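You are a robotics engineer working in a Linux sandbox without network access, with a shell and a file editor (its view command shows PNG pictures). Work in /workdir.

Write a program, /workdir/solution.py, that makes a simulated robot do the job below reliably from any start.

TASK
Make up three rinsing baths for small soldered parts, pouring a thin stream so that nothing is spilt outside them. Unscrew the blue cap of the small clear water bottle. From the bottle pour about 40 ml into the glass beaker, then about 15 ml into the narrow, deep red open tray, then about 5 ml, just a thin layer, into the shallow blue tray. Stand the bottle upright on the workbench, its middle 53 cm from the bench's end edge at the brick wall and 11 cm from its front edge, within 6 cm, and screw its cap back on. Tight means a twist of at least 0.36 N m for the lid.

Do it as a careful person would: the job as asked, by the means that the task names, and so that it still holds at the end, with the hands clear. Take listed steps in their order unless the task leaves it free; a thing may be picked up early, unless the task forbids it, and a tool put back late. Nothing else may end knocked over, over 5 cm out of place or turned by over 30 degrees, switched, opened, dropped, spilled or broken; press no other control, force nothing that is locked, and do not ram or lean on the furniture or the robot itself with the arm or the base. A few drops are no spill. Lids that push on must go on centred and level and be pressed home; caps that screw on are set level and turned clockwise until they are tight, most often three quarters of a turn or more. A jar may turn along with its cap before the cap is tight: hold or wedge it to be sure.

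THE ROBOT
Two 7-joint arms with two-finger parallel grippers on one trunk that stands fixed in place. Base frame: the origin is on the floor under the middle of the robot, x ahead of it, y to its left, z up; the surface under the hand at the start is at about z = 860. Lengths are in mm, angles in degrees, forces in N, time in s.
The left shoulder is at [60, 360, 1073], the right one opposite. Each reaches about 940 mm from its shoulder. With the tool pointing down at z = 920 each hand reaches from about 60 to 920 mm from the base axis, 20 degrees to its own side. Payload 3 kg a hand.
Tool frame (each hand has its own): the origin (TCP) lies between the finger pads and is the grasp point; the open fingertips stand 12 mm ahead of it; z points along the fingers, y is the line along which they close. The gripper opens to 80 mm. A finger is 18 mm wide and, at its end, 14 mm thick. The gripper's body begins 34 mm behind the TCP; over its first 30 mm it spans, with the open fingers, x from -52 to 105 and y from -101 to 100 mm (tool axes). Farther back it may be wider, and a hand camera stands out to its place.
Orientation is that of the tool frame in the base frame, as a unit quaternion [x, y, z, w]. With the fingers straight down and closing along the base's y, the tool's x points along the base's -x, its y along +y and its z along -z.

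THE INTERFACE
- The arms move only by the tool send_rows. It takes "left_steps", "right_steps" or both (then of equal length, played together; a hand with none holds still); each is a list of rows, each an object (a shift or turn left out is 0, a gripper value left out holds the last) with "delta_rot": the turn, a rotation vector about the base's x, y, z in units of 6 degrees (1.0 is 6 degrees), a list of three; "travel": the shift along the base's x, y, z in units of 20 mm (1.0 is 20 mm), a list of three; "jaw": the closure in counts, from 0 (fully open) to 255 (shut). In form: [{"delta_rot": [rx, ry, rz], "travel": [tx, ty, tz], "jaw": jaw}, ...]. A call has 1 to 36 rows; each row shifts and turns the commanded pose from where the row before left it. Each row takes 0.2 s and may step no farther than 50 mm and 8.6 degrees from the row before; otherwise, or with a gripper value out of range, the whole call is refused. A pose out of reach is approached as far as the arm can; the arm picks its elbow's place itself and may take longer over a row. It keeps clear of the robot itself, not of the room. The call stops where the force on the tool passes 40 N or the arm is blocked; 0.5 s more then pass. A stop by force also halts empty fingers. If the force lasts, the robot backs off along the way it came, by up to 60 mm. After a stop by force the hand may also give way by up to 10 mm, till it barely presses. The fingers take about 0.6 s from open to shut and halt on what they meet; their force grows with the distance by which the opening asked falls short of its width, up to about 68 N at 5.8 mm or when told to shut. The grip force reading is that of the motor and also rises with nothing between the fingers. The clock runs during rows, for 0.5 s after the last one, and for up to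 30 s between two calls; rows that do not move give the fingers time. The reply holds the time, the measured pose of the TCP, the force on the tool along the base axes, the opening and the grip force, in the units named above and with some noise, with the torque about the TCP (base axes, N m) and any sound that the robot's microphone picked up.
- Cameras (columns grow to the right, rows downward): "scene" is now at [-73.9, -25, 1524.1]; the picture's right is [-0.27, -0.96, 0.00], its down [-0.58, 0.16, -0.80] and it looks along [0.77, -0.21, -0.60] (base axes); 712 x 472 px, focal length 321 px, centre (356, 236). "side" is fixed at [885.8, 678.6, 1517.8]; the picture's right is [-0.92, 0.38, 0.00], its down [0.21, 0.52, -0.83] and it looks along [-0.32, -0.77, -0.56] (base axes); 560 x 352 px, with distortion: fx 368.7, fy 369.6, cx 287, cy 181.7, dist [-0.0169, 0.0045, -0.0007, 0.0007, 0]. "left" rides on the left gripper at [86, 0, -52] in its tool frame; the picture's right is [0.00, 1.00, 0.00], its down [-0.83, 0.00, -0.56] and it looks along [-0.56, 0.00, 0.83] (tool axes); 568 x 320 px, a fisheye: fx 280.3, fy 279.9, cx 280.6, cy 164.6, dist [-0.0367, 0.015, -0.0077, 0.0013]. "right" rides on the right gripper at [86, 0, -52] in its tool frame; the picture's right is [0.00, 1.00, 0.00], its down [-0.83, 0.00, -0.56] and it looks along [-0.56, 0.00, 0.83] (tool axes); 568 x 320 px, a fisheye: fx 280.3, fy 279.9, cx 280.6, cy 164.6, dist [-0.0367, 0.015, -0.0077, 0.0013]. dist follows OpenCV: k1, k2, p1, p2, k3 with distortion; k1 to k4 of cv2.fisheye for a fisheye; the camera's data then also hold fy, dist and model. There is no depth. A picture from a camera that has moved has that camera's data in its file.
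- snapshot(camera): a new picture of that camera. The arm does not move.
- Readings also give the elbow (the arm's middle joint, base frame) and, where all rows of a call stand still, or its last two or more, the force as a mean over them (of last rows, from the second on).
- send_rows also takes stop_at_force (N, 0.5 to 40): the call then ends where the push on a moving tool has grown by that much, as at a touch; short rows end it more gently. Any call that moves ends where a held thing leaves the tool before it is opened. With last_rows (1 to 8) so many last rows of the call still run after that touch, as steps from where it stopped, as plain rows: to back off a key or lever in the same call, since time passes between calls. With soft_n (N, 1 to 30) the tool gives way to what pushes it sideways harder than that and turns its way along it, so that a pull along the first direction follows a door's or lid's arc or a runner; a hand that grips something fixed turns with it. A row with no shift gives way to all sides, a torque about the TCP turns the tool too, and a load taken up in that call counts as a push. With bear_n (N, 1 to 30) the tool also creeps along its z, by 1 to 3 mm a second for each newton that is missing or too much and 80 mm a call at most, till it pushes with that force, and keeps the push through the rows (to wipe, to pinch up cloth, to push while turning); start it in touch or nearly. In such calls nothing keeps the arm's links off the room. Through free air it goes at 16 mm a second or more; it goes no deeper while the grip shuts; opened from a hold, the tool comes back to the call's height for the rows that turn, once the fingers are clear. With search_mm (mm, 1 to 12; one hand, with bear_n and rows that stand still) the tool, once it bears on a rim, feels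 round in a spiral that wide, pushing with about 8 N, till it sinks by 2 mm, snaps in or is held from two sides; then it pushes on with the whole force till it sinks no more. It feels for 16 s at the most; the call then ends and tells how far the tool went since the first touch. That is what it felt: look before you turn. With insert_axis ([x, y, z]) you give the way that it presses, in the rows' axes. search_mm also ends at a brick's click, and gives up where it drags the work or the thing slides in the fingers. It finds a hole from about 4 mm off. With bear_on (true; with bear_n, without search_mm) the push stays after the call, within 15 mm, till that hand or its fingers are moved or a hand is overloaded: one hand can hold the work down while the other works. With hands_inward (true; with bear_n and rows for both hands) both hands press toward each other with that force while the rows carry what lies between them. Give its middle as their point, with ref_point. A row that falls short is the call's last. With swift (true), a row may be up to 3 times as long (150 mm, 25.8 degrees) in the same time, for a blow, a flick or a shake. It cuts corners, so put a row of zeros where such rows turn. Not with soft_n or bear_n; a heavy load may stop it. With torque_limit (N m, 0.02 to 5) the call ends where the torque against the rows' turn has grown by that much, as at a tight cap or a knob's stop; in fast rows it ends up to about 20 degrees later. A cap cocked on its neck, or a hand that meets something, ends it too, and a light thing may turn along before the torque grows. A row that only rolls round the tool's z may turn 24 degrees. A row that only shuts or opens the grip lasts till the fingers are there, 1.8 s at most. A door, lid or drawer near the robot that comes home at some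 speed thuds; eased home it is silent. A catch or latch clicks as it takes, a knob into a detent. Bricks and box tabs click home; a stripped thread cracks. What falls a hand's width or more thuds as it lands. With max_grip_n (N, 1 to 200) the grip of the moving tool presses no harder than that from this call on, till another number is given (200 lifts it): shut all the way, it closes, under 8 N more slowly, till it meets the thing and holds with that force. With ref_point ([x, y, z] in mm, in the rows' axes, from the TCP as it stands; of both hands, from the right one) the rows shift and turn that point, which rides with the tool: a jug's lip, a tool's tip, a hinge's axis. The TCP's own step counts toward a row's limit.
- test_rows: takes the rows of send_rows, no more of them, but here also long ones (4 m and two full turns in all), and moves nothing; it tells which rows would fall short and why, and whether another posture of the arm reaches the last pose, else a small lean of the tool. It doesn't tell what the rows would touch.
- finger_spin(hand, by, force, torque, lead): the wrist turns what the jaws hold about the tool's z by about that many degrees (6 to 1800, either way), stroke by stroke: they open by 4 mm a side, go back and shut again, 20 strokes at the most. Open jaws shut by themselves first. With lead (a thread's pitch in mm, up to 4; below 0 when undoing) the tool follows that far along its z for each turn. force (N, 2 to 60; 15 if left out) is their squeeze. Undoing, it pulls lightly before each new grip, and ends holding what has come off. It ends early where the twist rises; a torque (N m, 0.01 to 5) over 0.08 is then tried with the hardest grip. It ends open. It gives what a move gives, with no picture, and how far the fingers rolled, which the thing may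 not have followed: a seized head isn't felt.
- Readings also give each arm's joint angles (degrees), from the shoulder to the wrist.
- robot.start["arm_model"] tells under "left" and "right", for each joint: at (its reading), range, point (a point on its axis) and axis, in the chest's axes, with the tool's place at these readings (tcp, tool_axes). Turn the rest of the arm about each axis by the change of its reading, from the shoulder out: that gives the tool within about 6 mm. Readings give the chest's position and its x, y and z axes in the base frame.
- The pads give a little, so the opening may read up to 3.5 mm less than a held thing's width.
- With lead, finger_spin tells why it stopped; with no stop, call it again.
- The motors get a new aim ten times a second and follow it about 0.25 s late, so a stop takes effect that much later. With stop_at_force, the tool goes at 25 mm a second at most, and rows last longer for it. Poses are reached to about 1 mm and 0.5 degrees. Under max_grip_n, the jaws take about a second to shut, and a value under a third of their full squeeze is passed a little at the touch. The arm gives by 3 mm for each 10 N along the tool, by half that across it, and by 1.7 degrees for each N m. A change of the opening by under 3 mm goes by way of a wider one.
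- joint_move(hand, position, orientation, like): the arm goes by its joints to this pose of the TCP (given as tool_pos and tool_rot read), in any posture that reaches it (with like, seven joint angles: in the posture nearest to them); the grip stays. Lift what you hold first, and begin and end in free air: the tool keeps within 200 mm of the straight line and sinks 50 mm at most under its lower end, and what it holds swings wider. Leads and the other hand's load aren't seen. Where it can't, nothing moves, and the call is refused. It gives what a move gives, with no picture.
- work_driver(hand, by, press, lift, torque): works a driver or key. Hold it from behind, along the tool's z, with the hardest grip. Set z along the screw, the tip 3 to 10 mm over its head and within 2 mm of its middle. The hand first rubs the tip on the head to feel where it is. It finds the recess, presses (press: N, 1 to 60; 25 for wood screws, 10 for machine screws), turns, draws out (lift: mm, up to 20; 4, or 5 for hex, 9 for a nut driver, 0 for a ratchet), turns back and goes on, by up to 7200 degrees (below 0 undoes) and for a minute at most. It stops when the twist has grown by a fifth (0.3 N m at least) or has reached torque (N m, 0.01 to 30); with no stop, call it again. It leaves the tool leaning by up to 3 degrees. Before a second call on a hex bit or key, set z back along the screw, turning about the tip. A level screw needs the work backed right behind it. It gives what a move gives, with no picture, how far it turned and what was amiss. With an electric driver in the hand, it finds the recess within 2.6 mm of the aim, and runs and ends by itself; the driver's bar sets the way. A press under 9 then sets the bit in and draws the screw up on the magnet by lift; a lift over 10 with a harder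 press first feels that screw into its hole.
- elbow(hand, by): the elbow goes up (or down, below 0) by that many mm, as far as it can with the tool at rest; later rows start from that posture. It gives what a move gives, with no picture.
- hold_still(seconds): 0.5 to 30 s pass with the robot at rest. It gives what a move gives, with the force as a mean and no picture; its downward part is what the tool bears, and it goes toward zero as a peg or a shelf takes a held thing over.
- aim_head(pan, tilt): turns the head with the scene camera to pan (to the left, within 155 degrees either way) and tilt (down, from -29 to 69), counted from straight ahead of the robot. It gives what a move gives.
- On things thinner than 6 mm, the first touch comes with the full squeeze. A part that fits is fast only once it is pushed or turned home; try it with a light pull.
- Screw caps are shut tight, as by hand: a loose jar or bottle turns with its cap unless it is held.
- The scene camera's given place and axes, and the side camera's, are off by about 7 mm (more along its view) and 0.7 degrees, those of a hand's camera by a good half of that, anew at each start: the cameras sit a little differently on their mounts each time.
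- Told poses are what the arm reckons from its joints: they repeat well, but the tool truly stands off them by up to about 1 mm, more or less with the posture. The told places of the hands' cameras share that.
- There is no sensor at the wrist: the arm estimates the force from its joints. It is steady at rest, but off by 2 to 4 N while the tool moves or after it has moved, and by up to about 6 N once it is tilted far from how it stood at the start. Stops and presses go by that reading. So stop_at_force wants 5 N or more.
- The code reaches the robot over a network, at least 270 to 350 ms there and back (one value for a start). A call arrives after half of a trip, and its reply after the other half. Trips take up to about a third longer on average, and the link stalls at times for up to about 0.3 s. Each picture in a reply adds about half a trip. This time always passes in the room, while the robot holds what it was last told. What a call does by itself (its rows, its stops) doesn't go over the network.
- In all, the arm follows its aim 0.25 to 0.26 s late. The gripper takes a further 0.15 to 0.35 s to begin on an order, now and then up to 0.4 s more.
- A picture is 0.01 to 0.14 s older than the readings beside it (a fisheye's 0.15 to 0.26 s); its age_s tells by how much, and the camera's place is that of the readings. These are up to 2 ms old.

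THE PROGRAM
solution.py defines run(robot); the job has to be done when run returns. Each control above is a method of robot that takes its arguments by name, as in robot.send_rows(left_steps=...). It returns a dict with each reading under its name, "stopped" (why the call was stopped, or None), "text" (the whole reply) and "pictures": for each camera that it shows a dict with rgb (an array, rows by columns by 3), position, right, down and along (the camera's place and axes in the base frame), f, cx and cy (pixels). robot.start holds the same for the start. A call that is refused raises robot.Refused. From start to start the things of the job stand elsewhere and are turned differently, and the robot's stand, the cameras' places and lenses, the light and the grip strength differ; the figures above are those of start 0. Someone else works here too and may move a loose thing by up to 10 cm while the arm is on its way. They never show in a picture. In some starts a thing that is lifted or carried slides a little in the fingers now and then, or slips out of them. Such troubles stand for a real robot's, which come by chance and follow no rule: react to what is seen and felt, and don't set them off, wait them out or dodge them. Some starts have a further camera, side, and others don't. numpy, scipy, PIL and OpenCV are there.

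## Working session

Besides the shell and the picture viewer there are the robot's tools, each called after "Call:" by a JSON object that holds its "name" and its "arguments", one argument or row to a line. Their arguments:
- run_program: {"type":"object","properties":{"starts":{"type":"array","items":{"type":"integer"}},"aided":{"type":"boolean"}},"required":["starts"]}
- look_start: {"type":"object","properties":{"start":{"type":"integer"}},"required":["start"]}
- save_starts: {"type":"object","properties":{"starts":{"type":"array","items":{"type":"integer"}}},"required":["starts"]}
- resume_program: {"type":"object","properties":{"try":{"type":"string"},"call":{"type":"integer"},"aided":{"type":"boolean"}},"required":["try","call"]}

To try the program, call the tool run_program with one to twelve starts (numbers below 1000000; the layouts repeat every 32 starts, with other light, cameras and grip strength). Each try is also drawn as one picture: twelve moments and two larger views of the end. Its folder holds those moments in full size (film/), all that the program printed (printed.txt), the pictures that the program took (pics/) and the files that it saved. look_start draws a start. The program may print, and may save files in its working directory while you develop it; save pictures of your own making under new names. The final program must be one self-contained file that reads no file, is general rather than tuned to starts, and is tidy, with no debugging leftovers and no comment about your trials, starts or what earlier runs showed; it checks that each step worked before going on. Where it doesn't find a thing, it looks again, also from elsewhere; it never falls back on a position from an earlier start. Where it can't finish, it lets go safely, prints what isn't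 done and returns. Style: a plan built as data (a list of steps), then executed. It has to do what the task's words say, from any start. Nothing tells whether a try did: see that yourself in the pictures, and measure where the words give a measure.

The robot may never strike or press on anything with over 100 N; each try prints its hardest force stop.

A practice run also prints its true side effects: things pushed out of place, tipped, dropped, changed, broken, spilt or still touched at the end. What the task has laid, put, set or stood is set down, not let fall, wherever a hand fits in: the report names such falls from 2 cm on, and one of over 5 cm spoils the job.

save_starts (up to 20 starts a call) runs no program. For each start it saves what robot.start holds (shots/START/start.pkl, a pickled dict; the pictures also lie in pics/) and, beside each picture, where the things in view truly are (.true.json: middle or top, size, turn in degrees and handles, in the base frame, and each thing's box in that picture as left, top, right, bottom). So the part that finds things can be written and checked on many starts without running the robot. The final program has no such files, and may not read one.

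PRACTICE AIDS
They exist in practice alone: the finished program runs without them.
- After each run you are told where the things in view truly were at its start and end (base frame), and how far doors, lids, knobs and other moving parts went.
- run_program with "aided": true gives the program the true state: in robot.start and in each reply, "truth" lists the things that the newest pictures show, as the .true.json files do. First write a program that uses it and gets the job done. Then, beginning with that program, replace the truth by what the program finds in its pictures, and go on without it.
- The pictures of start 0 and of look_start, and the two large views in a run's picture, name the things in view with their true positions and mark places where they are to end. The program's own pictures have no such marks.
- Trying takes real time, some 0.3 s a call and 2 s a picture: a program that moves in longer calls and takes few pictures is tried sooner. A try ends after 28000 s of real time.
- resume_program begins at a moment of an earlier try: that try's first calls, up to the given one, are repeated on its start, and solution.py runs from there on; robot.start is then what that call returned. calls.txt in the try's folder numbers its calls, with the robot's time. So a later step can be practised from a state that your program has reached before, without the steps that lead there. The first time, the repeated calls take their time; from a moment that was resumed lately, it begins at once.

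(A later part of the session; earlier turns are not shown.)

```bash
cd /workdir && cat src/p1_core.py
```

```text
"""Makes up three rinsing baths from a small water bottle, with two arms and their hand cameras.

One hand holds the bottle on the bench while the other works the cap. Each bath is poured in short,
thin streams, and what has gone into it is read off the water's level in the upright bottle.
The steps are listed in PLAN, at the end.
"""
import contextlib
import copy
import math
from collections import Counter, namedtuple
from functools import cached_property

import cv2
import numpy as np
from scipy import ndimage
from scipy.optimize import least_squares
from scipy.spatial.transform import Rotation, Slerp

# ---------------------------------------------------------------- geometry (mm, degrees)

BENCH_Z = 860.0
UP = np.array([0.0, 0.0, 1.0])
LEVEL = np.array([[0.0, 0, 1], [0, -1, 0], [1, 0, 0]])   # fingers ahead, camera on top


class Failed(Exception):
    """A step cannot be finished."""


def unit(v):
    v = np.asarray(v, float)
    return v / np.linalg.norm(v, axis=-1, keepdims=True)


def turn(axis, degrees):
    return Rotation.from_rotvec(unit(axis) * degrees, degrees=True).as_matrix()


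def yaw(degrees):
    return turn(UP, degrees)


def pitch(degrees):
    return turn([0, 1, 0], degrees)


def heading(v):
    return math.degrees(math.atan2(v[1], v[0]))


def wrap(degrees, period=360.0):
    return (degrees + period / 2) % period - period / 2


def on_bench(xy, height=0.0):
    return np.array([xy[0], xy[1], BENCH_Z + height])


def rotation_between(a, b):
    return Rotation.from_matrix(b @ a.T).as_rotvec(degrees=True)


def circle(radius, z=0.0, n=48):
    a = np.linspace(0, 2 * np.pi, n, endpoint=False)
    return np.stack([radius * np.cos(a), radius * np.sin(a), np.full(n, float(z))], -1)


def drum(radius, bottom, top, n=48):
    return np.vstack([circle(radius, bottom, n), circle(radius, top, n)])


def grid(*axes):
    return np.stack(np.meshgrid(*axes, indexing="ij"), -1)


class Pose:
    """Where the tool is and how it is turned: by heading, tilt and roll from LEVEL.

    Tilt 90 points the fingers down. The heading is not wrapped, so it also tells which way
    round the wrist has to go."""

    def __init__(self, place, heading, tilt, roll=0.0):
        self.place = np.asarray(place, float)
        self.angles = np.array([heading, tilt, roll], float)

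    @cached_property
    def rot(self):
        return Rotation.from_euler("ZYZ", self.angles, degrees=True).as_matrix() @ LEVEL

    @property
    def height(self):
        return self.place[2] - BENCH_Z

    def shifted(self, by):
        return Pose(self.place + by, *self.angles)

    def backed(self, mm):
        return self.shifted(-mm * self.rot[:, 2])

    def at_height(self, height):
        return Pose(on_bench(self.place, height), *self.angles)

    def raised_to(self, height):
        return self.at_height(max(height, self.height))

    def turned(self, degrees):
        return Pose(self.place, *(self.angles + (degrees, 0, 0)))

    def carry(self, points):
        """Points of the tool frame in the base frame."""
        return self.place + points @ self.rot.T

    def steps_to(self, other, degrees, mm=np.inf):
        count = math.ceil(max(np.abs(other.angles - self.angles).max() / degrees,
                              np.linalg.norm(other.place - self.place) / mm, 1e-6))
        return [Pose(self.place + s * (other.place - self.place),
                     *(self.angles + s * (other.angles - self.angles)))
                for s in np.arange(1, count + 1) / count]


def in_steps(poses, degrees, mm=np.inf):
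    """The poses after the first, with more of them where they are far apart."""
    return [step for a, b in zip(poses, poses[1:]) for step in a.steps_to(b, degrees, mm)]


def resample(frames, mm, degrees):
    """Frames (place, rot) along a path, at most mm and degrees apart, in pieces of one call each."""
    places = np.array([place for place, _ in frames], float)
    turns = Rotation.from_matrix([rot for _, rot in frames])
    steps = np.maximum(np.linalg.norm(np.diff(places, axis=0), axis=1) / mm,
                       np.degrees((turns[1:] * turns[:-1].inv()).magnitude()) / degrees)
    along = np.r_[0.0, np.cumsum(steps + 1e-6)]
    between = Slerp(along, turns)
    count = math.ceil(along[-1] / 32)
    length = along[-1] / count
    rows = np.arange(math.ceil(length) + (2 if length > 1 else 0))
    speed = np.minimum(1.0, np.minimum(rows + 1, len(rows) - rows) / 3)
    pieces = []
    for k in range(count):
        s = np.minimum((k + np.cumsum(speed) / speed.sum()) * length, along[-1])
        xyz = np.stack([np.interp(s, along, c) for c in places.T], -1)
        pieces.append(list(zip(xyz, between(s).as_matrix())))
    return pieces


# ---------------------------------------------------------------- the robot

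class Link:
    """The robot's controls, and the newest value of each reading."""

    def __init__(self, robot):
        self.robot = robot
        self.now = dict(robot.start)

    def call(self, control, **arguments):
        try:
            reply = getattr(self.robot, control)(**arguments)
        except self.robot.Refused as refusal:
            raise Failed(f"{control} was refused: {refusal}") from refusal
        self.now.update(reply)
        return reply

    def wait(self, seconds):
        self.call("hold_still", seconds=seconds)


class Arm:
    """One arm: its readings, its moves and its camera."""

    def __init__(self, link, name):
        self.link, self.name = link, name
        self.side = 1 if name == "left" else -1
        self.shoulder = np.array(link.now["chest position"]) + link.now["arm_model"][name]["point"][0]
        self.rest = Pose((430, 460 * self.side, 1230), 90 * self.side, 90)
        self.aside = Pose((600, 500 * self.side, 1130), 46 * self.side, 0)    # with the bottle in the hand
        self.aim = self.frame                                  # what the rows start from
        self.at = Pose(self.aim[0], 180 * self.side, 90)       # what the plans start from
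        self.mount = np.zeros(4)

    def reading(self, what):
        return np.array(self.link.now[f"{self.name}_{what}"], float)

    @property
    def frame(self):
        return self.reading("tool_pos"), Rotation.from_quat(self.reading("tool_rot")).as_matrix()

    @property
    def height(self):
        return self.frame[0][2] - BENCH_Z

    @property
    def tilt(self):
        return math.degrees(math.acos(np.clip(self.frame[1][2, 0], -1, 1)))

    @property
    def opening(self):
        return float(self.reading("grip_width"))

    def holds(self, width):
        return abs(self.opening - width) < 3

    def bearing(self, point):
        return heading(np.asarray(point)[:2] - self.shoulder[:2])

    def slack(self, pose):
        """About how many mm of reach the arm has left in this pose."""
        wrist = pose.backed(210).place - self.shoulder
        return 715 + 90 * np.linalg.norm(np.cross(unit(wrist), pose.rot[:, 2])) - np.linalg.norm(wrist)

    def route(self, poses, degrees):
        """The way through these poses in small steps, drawn in wherever it would swing out of reach."""
        steps = []
        for start, end in zip((self.at,) + poses, poses):
            wanted = min(25, self.slack(start), self.slack(end))
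            for step in start.steps_to(end, degrees):
                inward = -yaw(self.bearing(step.place))[:, 0]
                steps.append(step.shifted(1.1 * max(wanted - self.slack(step), 0) * inward))
        return steps

    def rows(self, frames):
        return [{"travel": ((b[0] - a[0]) / 20).tolist(),
                 "delta_rot": (rotation_between(a[1], b[1]) / 6).tolist()}
                for a, b in zip([self.aim] + frames, frames)]

    def can_follow(self, *poses):
        rows = self.rows([(p.place, p.rot) for p in self.route(poses, 20)])
        reply = self.link.call("test_rows", **{f"{self.name}_steps": rows})
        return not any("fall short" in key for key in reply)

    def send(self, frames, opening=None, **options):
        """One call through these frames, the jaws going first. Returns why it stopped, or None."""
        rows = self.rows(frames)
        if opening is not None:
            rows.insert(0, {"jaw": int(round(255 * (1 - opening / 80)))})
        stopped = self.link.call("send_rows", **{f"{self.name}_steps": rows}, **options)["stopped"]
        if stopped or "bear_n" in options:
            self.aim = self.frame
        elif frames:
            self.aim = frames[-1]
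            if not self.is_near(self.aim, 12, 5):
                self.aim, stopped = self.frame, "it fell short"
        return stopped

    def follow(self, *poses, mm=45.0, degrees=8.0, opening=None, **options):
        """Goes along a path. Returns why it was stopped, or None."""
        path = self.route(poses, 5)
        for piece in resample([self.aim] + [(p.place, p.rot) for p in path], mm, degrees):
            stopped = self.send(piece, opening, **options)
            opening = None
            if stopped:
                self.take_stock(*path)
                return stopped
        self.at = poses[-1]
        return None

    def take_stock(self, *path):
        """Goes on from where the tool has got to."""
        place, rot = self.aim = self.frame
        nearest = min((self.at,) + path, key=lambda p: np.linalg.norm(p.rot - rot))
        self.at = Pose(place, *nearest.angles).turned(rotation_between(nearest.rot, rot)[2])

    def is_near(self, frame, mm, degrees):
        place, rot = self.frame
        off, turned = place - frame[0], rotation_between(rot, frame[1])
        return np.linalg.norm(off) < mm and np.linalg.norm(turned) < degrees

    def go(self, *poses, **options):
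        """Goes along a path through free air, and has to arrive."""
        stopped = self.follow(*poses, **options)
        if stopped:
            raise Failed(f"the {self.name} arm was stopped on its way: {stopped}")
        if not self.is_near(self.aim, 1.5, 0.6):
            self.aim = self.frame

    def settle(self, pose, mm=1.0, degrees=0.5):
        """Comes closely to a pose that is near."""
        self.at = pose
        for _ in range(3):
            if self.is_near((pose.place, pose.rot), mm, degrees):
                return
            place, rot = self.frame
            self.aim = (pose.place + 0.75 * (place - pose.place), rot)
            self.go(pose, mm=8, degrees=3)

    def square_up(self):
        """Turns the upper arm back where it has crept round, the tool staying at its place in free air."""
        joints = self.reading("joint angles")
        if abs(joints[2]) > 20:
            like = joints + joints[2] * np.array([1, 0, -1, 0, 0, 0, 0])
            place, rot = self.aim
            with contextlib.suppress(Failed):
                self.link.call("joint_move", hand=self.name, like=like.tolist(), position=place.tolist(),
                               orientation=Rotation.from_matrix(rot).as_quat().tolist())

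    def lower(self, mm, force=6.0):
        """Goes down till something bears, by so many mm at most. Tells whether it did."""
        return bool(self.follow(self.at.shifted(-mm * UP), mm=3, stop_at_force=force))

    def open(self, opening=80.0):
        self.send([], opening)

    def grip(self, force):
        self.send([], 0.0, max_grip_n=force)
        return self.opening

    def look(self):
        return View(self.link.call("snapshot", camera=self.name)["pictures"][self.name], self.mount)
```

```bash
cd /workdir && cat src/p4_job.py | sed -n 1,340p
```

```text
# ---------------------------------------------------------------- the job

BOTTLE_FORCE, CAP_FORCE = 50.0, 55.0
TIGHT = 0.7                                            # N m, with the wrist's own friction
BOTTLE_WIDTH, CAP_WIDTH = 54.5, 28.7                   # as the opening reads
SIGHT = np.array([[0.9, 0, 0.43], [0, 1, 0], [-0.43, 0, 0.9]])   # across and along the view of the held ring
PLAY = np.array([0.4, 2.0, 2.5])                       # how far the ring may shift in each of these ways
STROKE = 88.0
SURE = 5.0                                             # the most doubt in a place that is acted on


class Job:
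    """The steps of the job, and the state that they hand on to each other."""

    def __init__(self, robot):
        self.link = Link(robot)
        self.left, self.right = self.arms = Arm(self.link, "left"), Arm(self.link, "right")
        self.place = None
        self.capped = True
        self.cap_held = False
        self.holder = None                             # the arm that has the bottle
        self.ring = np.array([RING_Z - GRIP_HEIGHT, 0, 0])   # in the holder's tool frame
        self.gripped = self.ring                       # where the ring was when the grip was new
        self.lean = 0.0                                # of the bottle in the fingers, in degrees
        self.volume = None
        self.gauged = False                            # the volume is read, not reckoned
        self.gauge_poses = []
        self.gauge_offset = {arm: 0.0 for arm in self.arms}
        self.readiness = Readiness()
        self.volume_before = {}
        self.hidden = Counter()                        # how often the bottle has hidden a bath

    # ---- finding things

    def note(self, view, wanted=None, hint=None):
        """Takes in what a picture shows. Tells whether the wanted thing is in it."""
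        things, found = self.place.things, False
        if self.holder and np.linalg.norm(view.tool[0] - self.holder.frame[0]) < 5:
            bottle = self.ring + (BOTTLE - RING_Z * UP) @ LEVEL
            view = view.without(bottle[BOTTLE[:, 2] <= RING_Z], bottle[BOTTLE[:, 2] > RING_Z - 1])
        names = ["beaker", "red tray", "blue tray"]
        names += ["bottle"] * (self.holder is None) + ["cap"] * (not self.capped and not self.cap_held)
        for name in names:
            seen, known = find_thing(view, name, self.place.bench, WORK_ZONE), things.get(name)
            if name == wanted == "bottle" and (known or hint) and not seen:
                seen = find_neck(view, (known or hint).xy)
            if not seen:
                continue
            sure = name == wanted and seen.doubt < SURE
            if (sure or not known or seen.doubt < known.doubt
                    or seen.doubt < 3 and np.linalg.norm(seen.xy - known.xy) > 20):
                things[name] = seen
            found |= sure
        return found

    def search(self, name):
        """Looks for a thing at one spot after another with a free hand, beginning where it seemed to be."""
        bench, near = self.place.bench, GOAL
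        spots = list(grid((120, 300), np.arange(150, 1001, 170)).reshape(-1, 2))
        followed = []
        while spots:
            hint = self.place.things.pop(name, None)
            if hint and all(np.linalg.norm(hint.xy - xy) > 40 for xy in followed):
                followed.append(hint.xy)
                near = bench.local(hint.xy)
                spots.append(near)
            spots.sort(key=lambda spot: -np.linalg.norm(spot - near))
            target = bench.point(spots.pop(), 240)
            arm = max((a for a in self.arms if a is not self.holder), key=lambda a: a.side * target[1])
            bearing = arm.bearing(target)
            pose = Pose(target - 170 * yaw(bearing)[:, 0], bearing + 180 * arm.side, 105)
            self.make_way(arm)
            crowded = self.holder and np.linalg.norm(pose.place - self.holder.at.place) < 270
            if arm.slack(pose) > SCANT and not crowded:
                arm.go(*self.way_out(arm), pose)
                if self.note(arm.look(), name, hint):
                    return
        raise Failed(f"the {name} was not found")

    def where(self, name):
        known = self.place.things.get(name)
        if not known or known.doubt >= SURE:
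            self.search(name)
        return self.place.things[name].xy

    def survey(self):
        """Finds the bench, the cameras' true places on the hands, and the things."""
        pictures = {arm: [self.link.robot.start["pictures"][arm.name]] for arm in self.arms}

        def look_from(arm, place):
            arm.go(Pose(place, 180 * arm.side, 90))
            pictures[arm].append(arm.look().picture)

        def views():
            return [View(picture, arm.mount) for arm in self.arms for picture in pictures[arm]]

        for x in (400, 480, None):
            bench = find_bench(views())
            if bench:
                break
            if x is None:
                raise Failed("the bench was not found")
            for arm in self.arms:
                look_from(arm, (x, 260 * arm.side, 1200))
        for arm, near, far in ((self.left, 900, 720), (self.right, 430, 300)):
            self.make_way(arm)
            look_from(arm, bench.point((-144, near), 190))
            look_from(arm, bench.point((50, far), 270))
            for shift in (70, -70, None):
                mount = find_mount(pictures[arm])
                if mount is not None:
                    arm.mount = mount
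                if mount is not None or shift is None:
                    break
                look_from(arm, bench.point((-160, near + shift), TRAVEL))
        self.place = Workplace(find_bench(views()) or bench)
        for view in views():
            self.note(view)
        for name in ("bottle", "beaker", "red tray", "blue tray"):
            self.where(name)

    # ---- moving about

    def withdraw(self, arm):
        """Takes a hand that does not hold the bottle away to its place of rest."""
        if arm.at is not arm.rest:
            arm.go(*self.way_out(arm), arm.rest)
            arm.square_up()

    def way_out(self, arm):
        """Back from whatever is between the open fingers, and up."""
        at = arm.at
        if at.angles[1] < 45 and at.height < TRAVEL - 15:
            bottle = self.place.things.get("bottle")
            if bottle and np.linalg.norm(at.place[:2] - bottle.xy) < 40:
                return [before(at), before(at).raised_to(TRAVEL)]
        return [at.raised_to(TRAVEL - 15)]

    def make_way(self, arm):
        """Takes the other hand out of this one's way, unless it holds the bottle on the bench."""
        other = self.left if arm is self.right else self.right
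        if other is not self.holder:
            if other.at.height < 320:
                self.withdraw(other)
        elif "bottle" not in self.place.things and other.at is not other.aside:
            other.go(other.at.raised_to(TRAVEL), other.aside, mm=35, degrees=6)

    # ---- handling the bottle

    def hold(self, arm):
        """Gets the bottle into this hand."""
        if self.holder is arm:
            return
        if self.holder:
            self.stand(self.place.bottle_spot(self.arms, self.left))
            self.release()
        for outward in (31, 31, 55, 55, 79, 31):
            grasp = self.place.side_grasp(arm, self.where("bottle"), outward).pose
            if grasp is None:
                self.fetch(self.place.bottle_spot([arm], self.left))
            elif self.close_in(arm, grasp):
                return
        raise Failed("the bottle could not be taken")

    def close_in(self, arm, grasp):
        """Goes to the bottle, looking at it on the way, and grips it if it is still there."""
        self.make_way(arm)
        path = self.way_out(arm)
        for height in (TRAVEL, before(grasp).height):
            arm.go(*path, before(grasp).at_height(height), opening=80 if arm.opening < 78 else None)
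            path = []
            if not self.note(arm.look(), "bottle"):
                self.search("bottle")
                return False
            shift = self.where("bottle") - grasp.place[:2]
            if np.linalg.norm(shift) > 12:
                return False
            if height == TRAVEL:
                grasp = grasp.shifted((*shift, 0))
        arm.go(grasp.backed(12), mm=20)
        ring = find_ring(arm.look(), on_bench(grasp.place, RING_Z), UP, 9)
        if ring is None:
            arm.go(*self.way_out(arm))
            self.search("bottle")
            return False
        arm.settle(Pose(on_bench(ring, GRIP_HEIGHT), *grasp.angles))
        return self.shut_on_bottle(arm)

    def shut_on_bottle(self, arm):
        """Grips the bottle that stands between the open fingers. Tells whether it is there."""
        self.holder = None
        arm.grip(BOTTLE_FORCE)
        if not arm.holds(BOTTLE_WIDTH):
            arm.open()
            return False
        self.holder, self.gauge_poses, self.readiness = arm, [], Readiness()
        self.ring = self.gripped = np.array([RING_Z - arm.height, 0, 0])
        self.place.things["bottle"] = Sighting(arm.frame[0][:2], 0.0, 1.0)
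        view = arm.look()
        self.lean = math.degrees(math.asin(view.tool[1][2, 2]))
        if self.find_held(view):
            self.gripped = self.ring
        self.capped = shows_cap(view, self.ring, 10)
        return True

    def find_held(self, view):
        """Finds the bottle's ring in the holding hand's picture. Tells whether it did."""
        place, rot = view.tool
        for lower, spread in ((0, 4), (0, 14), (24, 14)):
            ring = find_ring(view, place + rot @ (self.ring - (lower, 0, 0)), rot[:, 0], spread)
            if ring is not None:
                self.ring = (ring - place) @ rot
                return True
        return False

    def has_slid(self, view, share=1.0):
        found = self.find_held(view)
        return not found or (np.abs(SIGHT @ (self.ring - self.gripped)) > share * PLAY).any()

    def check_bottle(self):
        if not self.holder.holds(BOTTLE_WIDTH):
            raise Failed("the bottle is not between the fingers")

    def lift(self):
        """Raises the bottle straight up from the bench, and checks that it has come along."""
        if "bottle" in self.place.things:
            self.holder.go(self.holder.at.raised_to(TRAVEL))
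        self.check_bottle()
        self.place.things.pop("bottle", None)

    def stand(self, xy):
        """Stands the held bottle there, and keeps hold of it."""
        arm = self.holder
        grasp = self.place.side_grasp(arm, xy).pose
        self.lift()
        arm.go(arm.at.raised_to(TRAVEL), grasp.at_height(TRAVEL))
        room = 10 if self.find_held(arm.look()) else 70
        self.check_bottle()
        arm.go(grasp.at_height(RING_Z - self.ring[0] + room), mm=30)
        self.place.things["bottle"] = Sighting(arm.at.carry(self.ring)[:2], 0.0, 1.0)
        if not arm.lower(room + 10):
            raise Failed("the bottle did not meet the bench")

    def release(self):
        """Lets go of the standing bottle, stripping it off first if it clings to a finger."""
        arm, self.holder = self.holder, None
        for tries_left in (3, 2, 1, 0):
            arm.open(62)
            arm.open()
            view = arm.look()
            place, rot = view.tool
            ring = find_ring(view, on_bench(place, RING_Z), UP, 16, standing=True)
            if not tries_left or ring is not None and abs((ring - place) @ rot[:, 1]) < 6:
                break
            arm.grip(5)
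            arm.go(arm.at.at_height(GRIP_HEIGHT - 7), mm=2)
        arm.go(*self.way_out(arm), mm=30)

    def regrip(self):
        """Stands a bottle that has slid in the fingers, so that it can be taken afresh."""
        arm = self.holder
        self.stand(self.place.bottle_spot([arm], self.left))
        self.release()
        self.hold(arm)

    def reach_down(self, name, height, arms):
        """Brings an open hand down round a thing's top, looking at it on the way."""
        for _ in range(4):
            xy = self.where(name)
            arm = max(arms, key=lambda a: a.slack(Pose(on_bench(xy, height), 0, 90)))
            pose = self.place.top_grasp(arm, name, xy, height, self.holder).pose
            if pose is None:
                raise Failed(f"no hand gets at the {name}")
            self.make_way(arm)
            arm.go(*self.way_out(arm), pose.raised_to(TRAVEL - 15), pose.shifted(50 * UP), opening=60)
            if not self.note(arm.look(), name):
                self.search(name)
            elif np.linalg.norm(self.where(name) - xy) < 10:
                pose = Pose(on_bench(self.where(name), height), *pose.angles)
                arm.go(pose.shifted(25 * UP), pose, mm=15)
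                arm.settle(pose)
                return arm
        raise Failed(f"the {name} could not be reached")

    def fetch(self, xy):
        """Takes the bottle by its top from where no hand gets at its side, and stands it there."""
        arm = self.reach_down("bottle", 148, self.arms)
        if arm.grip(CAP_FORCE) < 20:
            raise Failed("the bottle's top was missed")
        way = np.vstack([on_bench(point) + BOTTLE for point in np.linspace(self.where("bottle"), xy, 20)])
        rise = next((h for h in (25, 45) if self.place.room(way + (h - 10) * UP, "bottle") > 10), 120)
        arm.go(arm.at.shifted(rise * UP), mm=20)
        if arm.opening < 20:
            raise Failed("the bottle did not come up with the hand")
        end = Pose(on_bench(xy, 148), *arm.at.angles)
        arm.go(end.shifted(rise * UP), end.shifted(16 * UP), mm=20)
        self.place.things["bottle"] = Sighting(xy, 0.0, 3.0)
        if not arm.lower(24):
            raise Failed("the bottle did not meet the bench")
        arm.open()

    def take_bottle(self):
        """Ends with the right hand holding the bottle on the bench, where the left one gets at its cap."""
        self.hold(self.right)
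        standing = self.place.things.get("bottle")
        if not standing or self.cap_reach(standing.xy) < 20:
            self.stand(self.place.bottle_spot([self.right], self.left))
            if self.has_slid(self.right.look()):
                self.release()
                self.hold(self.right)

    # ---- the cap

    def cap_reach(self, xy):
        return self.left.slack(above_bottle(xy, 0, raised=45))

    def on_cap(self, turned, raised=0.0):
        place, rot = self.right.frame
        return above_bottle(place + rot @ (self.ring * (1, 0, 1)), self.right.at.angles[0], turned, raised)

    def come_over_bottle(self, turned, **options):
        over = self.on_cap(turned, 45)
        self.left.go(self.left.at.raised_to(TRAVEL - 15), over.shifted((-50, 100, 50)), over, **options)

    def come_round_cap(self, turned):
        self.come_over_bottle(turned, opening=44)
        self.left.go(self.on_cap(turned), mm=15)

    def turn_cap_hand(self, degrees, rise=0.0, opening=None):
        self.left.go(self.left.at.turned(degrees).shifted(rise * UP), degrees=16, swift=True, opening=opening)

    def grip_cap(self):
        self.left.grip(CAP_FORCE)
        self.check_cap()

    def check_cap(self):
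        if not self.left.holds(CAP_WIDTH):
            raise Failed("the cap is not between the fingers")
```

```bash
cd /workdir && cat src/p4_job.py | sed -n 341,670p
```

```text
    def unscrew(self):
        if not self.capped:
            return
        arm = self.left
        self.come_round_cap(-STROKE / 2)
        for stroke in range(1, 13):
            self.grip_cap()
            self.turn_cap_hand(STROKE, rise=0.7 if stroke <= 4 else 0.0)
            seated = arm.at
            if stroke >= 4 and not arm.follow(seated.shifted(9 * UP), mm=3, stop_at_force=8):
                self.capped, self.cap_held = False, True
                arm.go(arm.at.shifted(36 * UP), mm=15)
                self.check_cap()
                return
            if arm.at is not seated:
                arm.go(seated, mm=3)
            self.turn_cap_hand(-STROKE, opening=42)
        raise Failed("the cap does not come off")

    def lay_cap_aside(self):
        arm = self.left
        if self.cap_held:
            xy = self.place.cap_spot(arm, self.holder)
            pose = self.place.top_grasp(arm, "cap", xy, CAP_GRIP, self.holder).pose
            arm.go(arm.at.raised_to(TRAVEL - 15), pose.at_height(TRAVEL - 15), pose.shifted(14 * UP))
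            self.cap_held = False
            self.place.things["cap"] = Sighting(xy, 0.0, 3.0)
            if not arm.lower(22):
                raise Failed("the cap did not meet the bench")
            arm.go(arm.at.shifted(70 * UP), opening=50)
            if not self.note(arm.look(), "cap"):
                self.search("cap")
        self.where("cap")
        self.withdraw(arm)
        if self.holder and self.has_slid(self.holder.look(), 0.3):
            self.holder.open(62)
            self.shut_on_bottle(self.holder)

    def pick_up_cap(self):
        """Returns which pixels of the left hand's picture the cap covers."""
        arm = self.reach_down("cap", CAP_GRIP, [self.left])
        self.grip_cap()
        covered = cap_pixels(arm.look())
        self.cap_held = True
        arm.go(arm.at.raised_to(TRAVEL - 15))
        self.check_cap()
        del self.place.things["cap"]
        return covered

    def set_cap_on(self):
        if self.capped:
            return
        arm = self.left
        covered = self.pick_up_cap()
        self.come_over_bottle(STROKE / 2)
        view = arm.look()
        self.check_cap()
        if (view.tint("blue")[covered] < 0.06).mean() > 0.03:
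            raise Failed("the cap has slid in the fingers")
        pose = self.on_cap(STROKE / 2, 18)
        neck = find_neck(view, pose.place[:2], 4)
        if neck:
            pose = Pose(on_bench(neck.xy, pose.height), *pose.angles)
        arm.go(pose, mm=10)
        arm.settle(pose, mm=0.6)
        if not arm.lower(22):
            raise Failed("the cap did not meet the bottle")
        if arm.height > self.on_cap(0, 7).height:
            arm.send([arm.aim] * 3, bear_n=10, search_mm=5)
            arm.take_stock()
        if arm.height > self.on_cap(0, 7).height:
            raise Failed("the cap does not go over the neck")
        self.capped, self.cap_held = True, False

    def tighten(self):
        """Turns the cap till the twist rises, and looks whether it has come all the way down."""
        arm = self.left
        if not arm.holds(CAP_WIDTH):
            self.come_round_cap(STROKE / 2)
        for _ in range(10):
            self.grip_cap()
            start = arm.at
            stopped = arm.follow(start.turned(-STROKE).shifted(-2.5 * UP), degrees=4, torque_limit=TIGHT)
            if stopped:
                break
            arm.go(start.at_height(CAP_Z + CAP_GRIP + 2), degrees=16, swift=True, opening=42)
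        arm.open(42)
        self.withdraw(arm)
        if "torque" not in (stopped or ""):
            raise Failed("the cap does not get tight")
        view = self.right.look()
        if self.find_held(view) and not shows_cap(view, self.ring, 5.8):
            self.unscrew()
            raise Failed("the cap has stuck on its way down")

    # ---- the baths

    def gauge(self):
        """Reads the water in the upright bottle, taking the bottle afresh if it has slid.

        Each grip reads a little differently, so one that finds the volume known is set by it."""
        window = READABLE
        if self.volume:
            window = np.clip(self.volume / ML_PER_MM + EMPTY_LEVEL + np.array([-7, 7]), *READABLE)
        for _ in range(6):
            arm = self.holder
            self.gauge_poses = self.gauge_poses or self.place.gauge_poses(arm)
            self.lift()
            arm.go(self.gauge_poses[0], degrees=6)
            arm.square_up()
            self.link.wait(0.7)
            view = arm.look()
            if self.has_slid(view):
                self.regrip()
                continue
            place, rot = view.tool
            level = find_level(view, place + rot @ self.ring, rot @ pitch(-self.lean)[:, 0], *window)
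            if level is not None:
                self.note(view)
                reading = (level - EMPTY_LEVEL) * ML_PER_MM
                if self.gauged:
                    self.gauge_offset[arm] = self.volume - reading
                self.volume, self.gauged = reading + self.gauge_offset[arm], True
                return
            self.gauge_poses, window = self.gauge_poses[3:], READABLE
        raise Failed("the water's level cannot be read")

    def spouts(self, bath, arms):
        """The ways in which these arms can pour into a bath, the best first."""
        target, solids, choices = self.place.things[bath.name], self.place.solids("bottle"), []
        volume = (self.volume or 150) + self.readiness.extra
        for arm in arms:
            for outward, roll in grid(np.arange(-10, 100, 8), (0, -15, 15, -30, 30)).reshape(-1, 2):
                spout = Spout(arm, self.ring, bath, target.xy, volume, outward, roll)
                slack = min(map(arm.slack, spout.way_down()))
                if slack < SCANT:
                    continue
                points = spout.swept()
                gaps = sorted(solid.gap(points) for solid in solids)
                across = abs(math.sin(math.radians(spout.heading - target.angle))) * (bath.name == "red tray")
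                if gaps[0] > 5:
                    choices.append(Choice(min(gaps[0], 12) + gaps[1] + min(slack, 60) / 2 - 10 * across
                                          - 0.5 * abs(roll) - 0.1 * abs(outward - 30)
                                          + 20 * (arm is self.holder), spout))
        return [choice.pose for choice in sorted(choices, key=lambda choice: -choice.merit)]

    def feasible(self, bath):
        """The best way of pouring that the holding arm can follow from where it is."""
        for spout in self.spouts(bath, [self.holder])[:12]:
            if self.holder.can_follow(spout.lookouts()[0], *spout.way_down()):
                return spout
        raise Failed(f"the bottle cannot be brought to the {bath.name}")

    def come_over(self, bath):
        """Brings the bottle's lip over the bath, looking at both. None if either has shifted.

        A bath that the bottle hides at the last look has to be seen at its place from three sides."""
        arm = self.holder
        arm.square_up()
        spout = self.feasible(bath)
        expected, lookouts, hidden = self.where(bath.name), spout.lookouts(), self.hidden[bath.name]
        for pose in lookouts[hidden:] + lookouts[:hidden]:
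            if arm.slack(pose) > SCANT:
                arm.go(pose, mm=35, degrees=6)
                if self.note(arm.look(), bath.name):
                    break
        else:
            self.search(bath.name)
            return None
        target = self.place.things[bath.name]
        if np.linalg.norm(target.xy - expected) > 12:
            self.hidden[bath.name] = 0
            return None
        spout.xy = spout.xy + target.xy - expected
        arm.go(spout.high(), spout.pose(CHECK_TILT), mm=25, degrees=3)
        view = arm.look()
        slid = self.has_slid(view)
        if not slid and (shows_bath(view, bath.name, target, self.ring) or hidden == 2):
            return spout
        arm.go(spout.high(), mm=25, degrees=3)
        if slid:
            arm.go(self.gauge_poses[0], mm=35, degrees=6)
            self.regrip()
        else:
            self.hidden[bath.name] += 1
        return None

    def stream(self, spout, amount, flow):
        """Tips the bottle till so much has run out, and back."""
        arm = self.holder
        tilts = tipping(self.volume + self.readiness.extra, amount, flow) - self.lean
        arm.go(*map(spout.pose, np.linspace(CHECK_TILT, tilts[0], 8)), mm=10, degrees=2)
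        self.volume, self.gauged = self.volume - amount, False
        poses = [spout.pose(tilt) for tilt in tilts]
        if arm.send([(pose.place, pose.rot) for pose in poses]):
            arm.take_stock()
            raise Failed("the arm was stopped while pouring")
        arm.at = poses[-1]
        arm.go(spout.pose(CHECK_TILT), spout.high(), mm=25, degrees=3)

    def fill(self, bath):
        """Pours, reads how much is gone from the bottle, and pours again while too little is."""
        self.where(bath.name)
        ways = self.spouts(bath, self.arms)
        if not ways:
            raise Failed(f"no arm can pour into the {bath.name}")
        self.hold(ways[0].arm)
        for _ in range(14):
            self.make_way(self.holder)
            if not (self.gauged and self.gauge_poses):
                self.gauge()
            poured = self.volume_before.setdefault(bath.name, self.volume) - self.volume
            if poured > bath.amount - bath.tolerance:
                print(f"{poured:.1f} ml are in the {bath.name}.")
                return
            spout = self.come_over(bath)
            if spout:
                volume, readiness = self.volume, self.readiness
                amount = readiness.safe_amount(bath.amount - poured, bath)
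                self.stream(spout, amount, bath.flow)
                self.gauge()
                readiness.learn(amount, volume - self.volume, bath.flow)
        raise Failed(f"the {bath.name} did not get its water")

    # ---- the end

    def goal_error(self, xy):
        return np.linalg.norm(self.place.bench.local(xy) - GOAL)

    def stand_at_goal(self):
        """Ends with the bottle standing at its place, held by the right hand."""
        spot = None
        for _ in range(5):
            standing = self.place.things.get("bottle")
            if self.holder is self.right and standing:
                allowed = 55 if spot is not None and np.linalg.norm(standing.xy - spot) < 8 else 44
                if self.goal_error(standing.xy) < allowed and self.cap_reach(standing.xy) > 0:
                    return
            if self.holder:
                radii = (38, 50) if self.holder is self.right else (38, 160, 260)
                spot = self.place.bottle_spot({self.holder, self.right}, self.left, radii)
                self.stand(spot)
                self.release()
            self.hold(self.right)
        raise Failed("the bottle does not stand at its place")

    def let_go(self):
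        """Lets go of the bottle, and looks whether the bottle has stayed at its place."""
        self.release()
        if not self.note(self.right.look(), "bottle"):
            self.search("bottle")
        for arm in self.arms:
            self.withdraw(arm)
        if self.goal_error(self.where("bottle")) > GOAL_RADIUS:
            raise Failed("the bottle is not at its place")

    # ---- when a step has gone wrong

    def recover(self):
        """Puts down what the hands still hold, and takes them out of the way."""
        self.link.wait(1.5)
        for arm in self.arms:
            arm.take_stock()
        if self.holder and not self.holder.holds(BOTTLE_WIDTH):
            self.holder = None
        self.cap_held = self.cap_held and self.left.holds(CAP_WIDTH)
        if self.cap_held:
            self.lay_cap_aside()
        for arm in self.arms:
            if arm is not self.holder:
                if arm.opening > 10 and arm.reading("grasp_force") > 10:
                    arm.lower(arm.height - (58 if arm.at.angles[1] < 45 else 13))
                arm.open(min(arm.opening + 14, 80))
                self.withdraw(arm)
        arm = self.holder
        if arm:
            if arm.at.angles[1] > 5:
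                heading, tilt, roll = arm.at.angles
                tipped_back = Pose(arm.at.place + 40 * UP * (tilt > 50), heading, min(tilt, 50), roll)
                arm.go(tipped_back, tipped_back.raised_to(TRAVEL), self.place.gauge_poses(arm)[0], mm=30)
            if "bottle" not in self.place.things or arm.height > RING_Z - self.ring[0] + 3:
                self.stand(self.place.bottle_spot([arm], self.left))
            self.release()
            self.withdraw(arm)


# back: how many steps before this one are repeated when it has failed
Step = namedtuple("Step", "words action arguments back", defaults=[(), 0])
PLAN = [
    Step("find the bench and the things on it", Job.survey),
    Step("take hold of the bottle", Job.take_bottle),
    Step("unscrew the cap", Job.unscrew, back=1),
    Step("lay the cap aside", Job.lay_cap_aside, back=2),
    Step("pour 40 ml into the beaker", Job.fill, [Bath("beaker", 40, 1.6, 4.5, 115, 10)]),
    Step("pour 15 ml into the red tray", Job.fill, [Bath("red tray", 15, 1.0, 4.0, 32, 8)]),
    Step("pour 5 ml into the blue tray", Job.fill, [Bath("blue tray", 5, 0.7, 3.5, 26, 8)]),
    Step("stand the bottle at its place", Job.stand_at_goal),
    Step("set the cap on the bottle", Job.set_cap_on, back=1),
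    Step("screw the cap tight", Job.tighten, back=2),
    Step("let go and clear the hands", Job.let_go, back=3),
]
ATTEMPTS = 5


def attempt(words, action, *arguments):
    try:
        action(*arguments)
    except Failed as failure:
        print(f"Could not {words}: {failure}.")
        return False
    return True


def run(robot):
    job = Job(robot)
    index, failures = 0, Counter()
    while index < len(PLAN):
        step = PLAN[index]
        if attempt(step.words, step.action, job, *step.arguments):
            index += 1
            continue
        failures[index] += 1
        free = any(attempt("let go", job.recover) for _ in range(3))
        if not free or failures[index] == ATTEMPTS:
            print("Not done: " + "; ".join(rest.words for rest in PLAN[index:]) + ".")
            return
        index -= step.back
    print("Done.")
```

```bash
cd /workdir && cat src/p3_plan.py; cat build.py; time python3 dev/mock.py 0-5
```

```text
# ---------------------------------------------------------------- room for the hands

class Solid:
    """A box with rounded corners that stands on the bench."""

    def __init__(self, xy, angle, length, width, height, radius=0.0):
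        self.xy, self.axes = np.asarray(xy)[:2], yaw(angle)[:2, :2]
        self.half = np.array([length, width]) / 2 - radius
        self.top, self.radius = BENCH_Z + height, radius

    def gap(self, points):
        points = points[points[:, 2] < self.top + AMPLE]
        local = np.abs((points[:, :2] - self.xy) @ self.axes) - self.half
        beside = np.linalg.norm(np.maximum(local, 0), axis=1) - self.radius
        return np.hypot(np.maximum(beside, 0), np.maximum(points[:, 2] - self.top, 0)).min(initial=AMPLE)


def shell(*spans):
    """Points on the faces of a box."""
    points = grid(*(np.linspace(a, b, 2 + (b - a) // 18) for a, b in spans)).reshape(-1, 3)
    return points[(points[..., None] == np.array(spans)).any((1, 2))]


SCANT, AMPLE = 7.0, 30.0                       # the least room that will do, and plenty of it
HAND = np.vstack([shell((-10, 10), (-62, -40), (-34, 12)), shell((-10, 10), (40, 62), (-34, 12)),
                  shell((-52, 52), (-101, 101), (-110, -34)), shell((52, 105), (-25, 25), (-80, -34)),
                  *(circle(50, z, 20) for z in range(-260, -110, 20))])
BOTTLE = np.vstack([circle(np.interp(z, (105, 129), (28, 13)), z, 16)
                    for z in (0, 21, 42, 63, 84, 105, 117, 131, 148)])
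SIZES = {"beaker": (80, 80, 95, 40), "red tray": (50, 34, 20), "blue tray": (60, 50, 8),
         "bottle": (56, 56, 151, 28), "cap": (30, 30, 16, 15)}
KEEP_OUT = [                                   # depth from, to; distance from, to; height
    (-150, 60, 84, 176, 90), (-85, 15, 55, 208, 135), (-55, 75, 50, 210, 25),      # the vice
    (265, 485, 205, 375, 20), (280, 420, 400, 510, 28), (275, 330, 575, 650, 4),   # tools and parts
    (400, 480, 560, 760, 35), (360, 480, 790, 930, 200), (300, 480, 1030, 1600, 60),
    (480, 900, -300, 1600, 300),                                                   # the back
]
WORK_ZONE = (15, 410, 15, 1100)
GOAL, GOAL_RADIUS = np.array([110.0, 530.0]), 60.0

GRIP_HEIGHT, CAP_GRIP, TRAVEL = 63.0, 15.5, 215.0   # of the tool: on the bottle, on the cap, on its way
Choice = namedtuple("Choice", "merit pose")


def best_of(choices):
    return max(choices, key=lambda choice: choice.merit, default=Choice(-np.inf, None))


def before(grasp):
    """Where the way in to a grasp on the bottle's side begins."""
    return grasp.backed(95).raised_to(105)


def above_bottle(xy, grasp_heading, turned=0.0, raised=0.0):
    """The left hand on the cap, clear of the right one that holds the bottle."""
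    return Pose(on_bench(xy, CAP_Z + CAP_GRIP + raised), grasp_heading + 180 + turned, 90)


class Workplace:
    """What is known of the bench and the things on it, and where there is room."""

    def __init__(self, bench):
        self.bench = bench
        self.things = {}

    def solids(self, but=None):
        fixed = [Solid(self.bench.point(((a + b) / 2, (c + d) / 2)), self.bench.angle, b - a, d - c, top)
                 for a, b, c, d, top in KEEP_OUT]
        return fixed + [Solid(seen.xy, seen.angle, *SIZES[name])
                        for name, seen in self.things.items() if name != but]

    def room(self, points, but=None, holder=None):
        """How near these points come to anything, also to the hand that holds the standing bottle."""
        solids = self.solids(but)
        if holder:
            solids.append(Solid(holder.at.backed(110).place, holder.at.angles[0], 160, 202, 168, 20))
        return min(solid.gap(points) for solid in solids)

    def side_grasp(self, arm, xy, liked=31):
        """The best pose for taking or standing the bottle there, turned outward about as liked."""
        solids, choices = self.solids("bottle"), []
        for outward in range(25, 90, 6):
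            pose = Pose(on_bench(xy, GRIP_HEIGHT), arm.bearing(xy) + arm.side * outward, 0)
            points = np.vstack([p.carry(HAND) for p in [pose] + pose.steps_to(before(pose), 90, 35)])
            room = min(arm.slack(pose), *(solid.gap(points) for solid in solids))
            if room > SCANT:
                choices.append(Choice(room - 0.15 * abs(outward - liked), pose))
        return best_of(choices)

    def top_grasp(self, arm, name, xy, height, holder):
        """The best pose for taking a thing, or putting it down, from above."""
        poses = [Pose(on_bench(xy, height), arm.side * turned, 90) for turned in range(60, 241, 20)]
        rooms = [min(arm.slack(p.shifted(50 * UP)), self.room(p.carry(HAND), name, holder)) for p in poses]
        return best_of(Choice(room - 0.03 * abs(abs(pose.angles[0]) - 180), pose)
                       for pose, room in zip(poses, rooms) if room > SCANT)

    def spot(self, around, radii, merit):
        """The best place near a point of the bench, within the first of the radii that has one."""
        for radius in radii:
            offsets = sorted(grid(np.arange(-4, 5), np.arange(-4, 5)).reshape(-1, 2), key=np.linalg.norm)
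            best, place = -np.inf, None
            for offset in offsets:
                cost, local = 3 * np.linalg.norm(offset), around + offset * radius / 4
                if np.linalg.norm(offset) > 4 or AMPLE - cost < best:
                    break
                if local[0] >= 60:
                    xy = self.bench.point(local)[:2]
                    best, place = max((best, place), (merit(xy) - cost, xy), key=lambda item: item[0])
            if place is not None:
                return place
        raise Failed("there is no free place on the bench")

    def bottle_spot(self, arms, capper, radii=(160, 260)):
        """A place near the goal where these arms can take the bottle, and the capper gets at its top."""
        def merit(xy):
            room = min(self.room(on_bench(xy) + BOTTLE, "bottle"),
                       capper.slack(above_bottle(xy, 0, raised=45)))
            if room < SCANT:
                return -np.inf
            return min(room, *(self.side_grasp(arm, xy).merit for arm in arms))
        return self.spot(GOAL, radii, merit)

    def cap_spot(self, arm, holder):
        """A place for the cap that is out of the way of the pouring."""
        def merit(xy):
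            apart = min(np.linalg.norm(xy - seen.xy) for name, seen in self.things.items() if name != "cap")
            return min(self.top_grasp(arm, "cap", xy, CAP_GRIP, holder).merit, (apart - 60) / 4)
        return self.spot(np.array([70.0, 850.0]), (200, 320), merit)

    def gauge_poses(self, arm):
        """Poses in which the held bottle's water is seen against bare bench, the best first."""
        choices = []
        for local in grid((10, -30, 50), GOAL[1] + arm.side * np.arange(60, 330, 40)).reshape(-1, 2):
            place = self.bench.point(local, TRAVEL)
            pose = Pose(place, arm.bearing(place) + 31 * arm.side, 0)
            behind = on_bench(pose.backed(-200).place) + np.vstack([circle(r, n=16) for r in (10, 40)])
            choices.append(Choice(self.room(behind, "bottle") - 0.02 * abs(place[0] - 620)
                                  - 0.02 * abs(place[1] - 170 * arm.side), pose))
        return [choice.pose for choice in sorted(choices, key=lambda choice: -choice.merit)]


# ---------------------------------------------------------------- pouring

KEPT_LEVEL, ML_PER_DEGREE = 91.5, 8.65   # what the bottle keeps lying level, and less for each degree more
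DRAIN_TIME, ROW_TIME = 3.4, 0.2          # s: in which the excess runs off, and of one row
ML_PER_MM, EMPTY_LEVEL = 2.206, 1.75
READABLE = (37.5, 82.0)                  # the levels that the holding hand's camera sees
MOUTH_RADIUS = 11.5
CHECK_TILT = 65.0                        # at which the last look before a pour is taken
MOST_ROWS = 27                           # of steady stream in one call

# amount and tolerance in ml, flow in ml/s; the lip is held so many mm over the bench and before the middle
Bath = namedtuple("Bath", "name amount tolerance flow lip_height lead")


def tilt_keeping(volume):
    return 90 + (KEPT_LEVEL - volume) / ML_PER_DEGREE


class Readiness:
    """How many ml fuller than it is the bottle behaves in one grip, and how sure that is."""

    JERK, DRIFT, GAUGE = 1.4, 0.8, 0.3   # ml of doubt: from the arm's tilt, from pour to pour, in a reading

    def __init__(self):
        self.extra, self.doubt = 0.0, 3.5

    @staticmethod
    def share(amount, flow):
        """How much of an error in the extra shows in a pour."""
        return -math.expm1(-(amount / flow + 0.3) / DRAIN_TIME)

    def safe_amount(self, missing, bath):
        """The most that can be asked of one pour with little risk of too much."""
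        scatter = self.share(missing, bath.flow) * math.hypot(self.doubt, self.JERK)
        return min(missing - max(2 * scatter - bath.tolerance, 0), MOST_ROWS * ROW_TIME * bath.flow)

    def learn(self, asked, poured, flow):
        share = self.share(asked, flow)
        gain = share * self.doubt ** 2 / (share ** 2 * (self.doubt ** 2 + self.JERK ** 2) + self.GAUGE ** 2)
        self.extra += gain * (poured - asked)
        self.doubt = math.hypot(self.doubt * math.sqrt(1 - gain * share), self.DRIFT)


def tipping(volume, amount, flow):
    """Tilts, row by row, that start a stream, keep it at this flow till so much has run out, and end it."""
    rows = max(round(amount / flow / ROW_TIME), 1)
    excess = amount / rows / -math.expm1(-ROW_TIME / DRAIN_TIME)
    steady = tilt_keeping(volume - excess - amount / rows * np.arange(rows))
    return np.r_[steady[0] - (4.5, 3, 1.5), steady, steady[-1] - (1.5, 3, 5, 7, 8.5, 9)]


class Spout:
    """The held bottle with its lip over a bath, at any tilt."""

    def __init__(self, arm, ring, bath, xy, volume, outward, roll):
        self.arm, self.roll = arm, roll
        self.heading = arm.bearing(xy) + arm.side * outward
        self.high_heading = arm.bearing(xy) + arm.side * max(outward, 40)     # keeps the wrist bent
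        self.foot = ring - (RING_Z, 0, 0)
        self.xy = xy - bath.lead * yaw(self.heading)[:2, 0]
        self.onset = tilt_keeping(volume)
        self.height = max(bath.lip_height, 25 + LIP_Z * math.cos(math.radians(self.onset)))

    def with_lip(self, place, heading, tilt, roll):
        pose = Pose((0, 0, 0), heading, tilt, roll)
        lip = pose.carry(self.foot + (LIP_Z, 0, 0)) + MOUTH_RADIUS * yaw(heading) @ pitch(tilt)[:, 0]
        return pose.shifted(place - lip)

    def pose(self, tilt):
        """With the lip as low as the bottle's foot allows."""
        rise = 200 * max(math.cos(math.radians(tilt)) - math.cos(math.radians(self.onset)), 0)
        return self.with_lip(on_bench(self.xy, self.height + rise), self.heading, tilt, self.roll)

    def high(self, back=0.0, aside=0.0):
        place = on_bench(self.xy, 255) + yaw(self.high_heading) @ (-back, aside, 0)
        return self.with_lip(place, self.high_heading, 50, 0)

    def lookouts(self):
        """Poses from which the bath is seen beside the bottle."""
        pairs = [(self.high(back, -aside), self.high(back, aside)) for back, aside in ((70, 125), (130, 200))]
        return [pose for pair in pairs for pose in sorted(pair, key=self.arm.slack, reverse=True)]

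    def way_down(self):
        return [self.high()] + [self.pose(tilt) for tilt in (CHECK_TILT, self.onset - 2.5, self.onset + 5)]

    def swept(self):
        """Points of the hand and the bottle on the way down."""
        body = np.vstack([HAND, self.foot + BOTTLE @ LEVEL])
        return np.vstack([pose.carry(body) for pose in in_steps(self.way_down(), 8, 40)])
#!/usr/bin/env python3
"""build.py final | build.py dev 0-3,7-10 [state.pkl ...] [extra.py] [a=ATTEMPTS]"""
import sys,os,base64,pickle
src=''.join(open('src/'+f).read() for f in sorted(os.listdir('src')) if f.endswith('.py'))
if sys.argv[1]=='dev':
    steps=[i for r in sys.argv[2].split(',') for i in range(int(r.split('-')[0]),int(r.split('-')[-1])+1)]; st=[]; ex='_EXTRA = None\n'; att=3
    for f in sys.argv[3:]:
        if f.endswith('.pkl'): st.append(base64.b64encode(open(f,'rb').read()).decode()); print(f,'resume at call',pickle.load(open(f,'rb'))['n'])
        elif f.startswith('a='): att=int(f[2:])
        else: ex=open(f).read()
    src+=open('dev/tail.py').read()+'_STEPS = %r\n_ATTEMPTS = %d\n_STATE = %r\n'%(steps,att,st)+ex
open('solution.py','w').write(src); compile(src,'solution.py','exec')
0 170 calls 375s cpu 4 {'beaker': 39.5, 'red tray': 15.3, 'blue tray': 5.1} goal 21 screw 300   ['Done.']
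1 188 calls 410s cpu 4 {'beaker': 39.9, 'red tray': 14.9, 'blue tray': 4.7} goal 19 screw 300   ['Done.']
2 188 calls 411s cpu 4 {'beaker': 40.5, 'red tray': 15.6, 'blue tray': 4.5} goal 34 screw 300   ['Done.']
3 193 calls 429s cpu 4 {'beaker': 40.2, 'red tray': 15.5, 'blue tray': 5.6} goal 0 screw 300   ['Done.']
4 182 calls 406s cpu 3 {'beaker': 39.4, 'red tray': 14.8, 'blue tray': 5.2} goal 0 screw 300   ['Done.']
5 164 calls 371s cpu 3 {'beaker': 39.8, 'red tray': 14.8, 'blue tray': 5.0} goal 0 screw 300   ['Done.']
real	0m26.942s
user	0m26.891s
sys	0m0.098s
```

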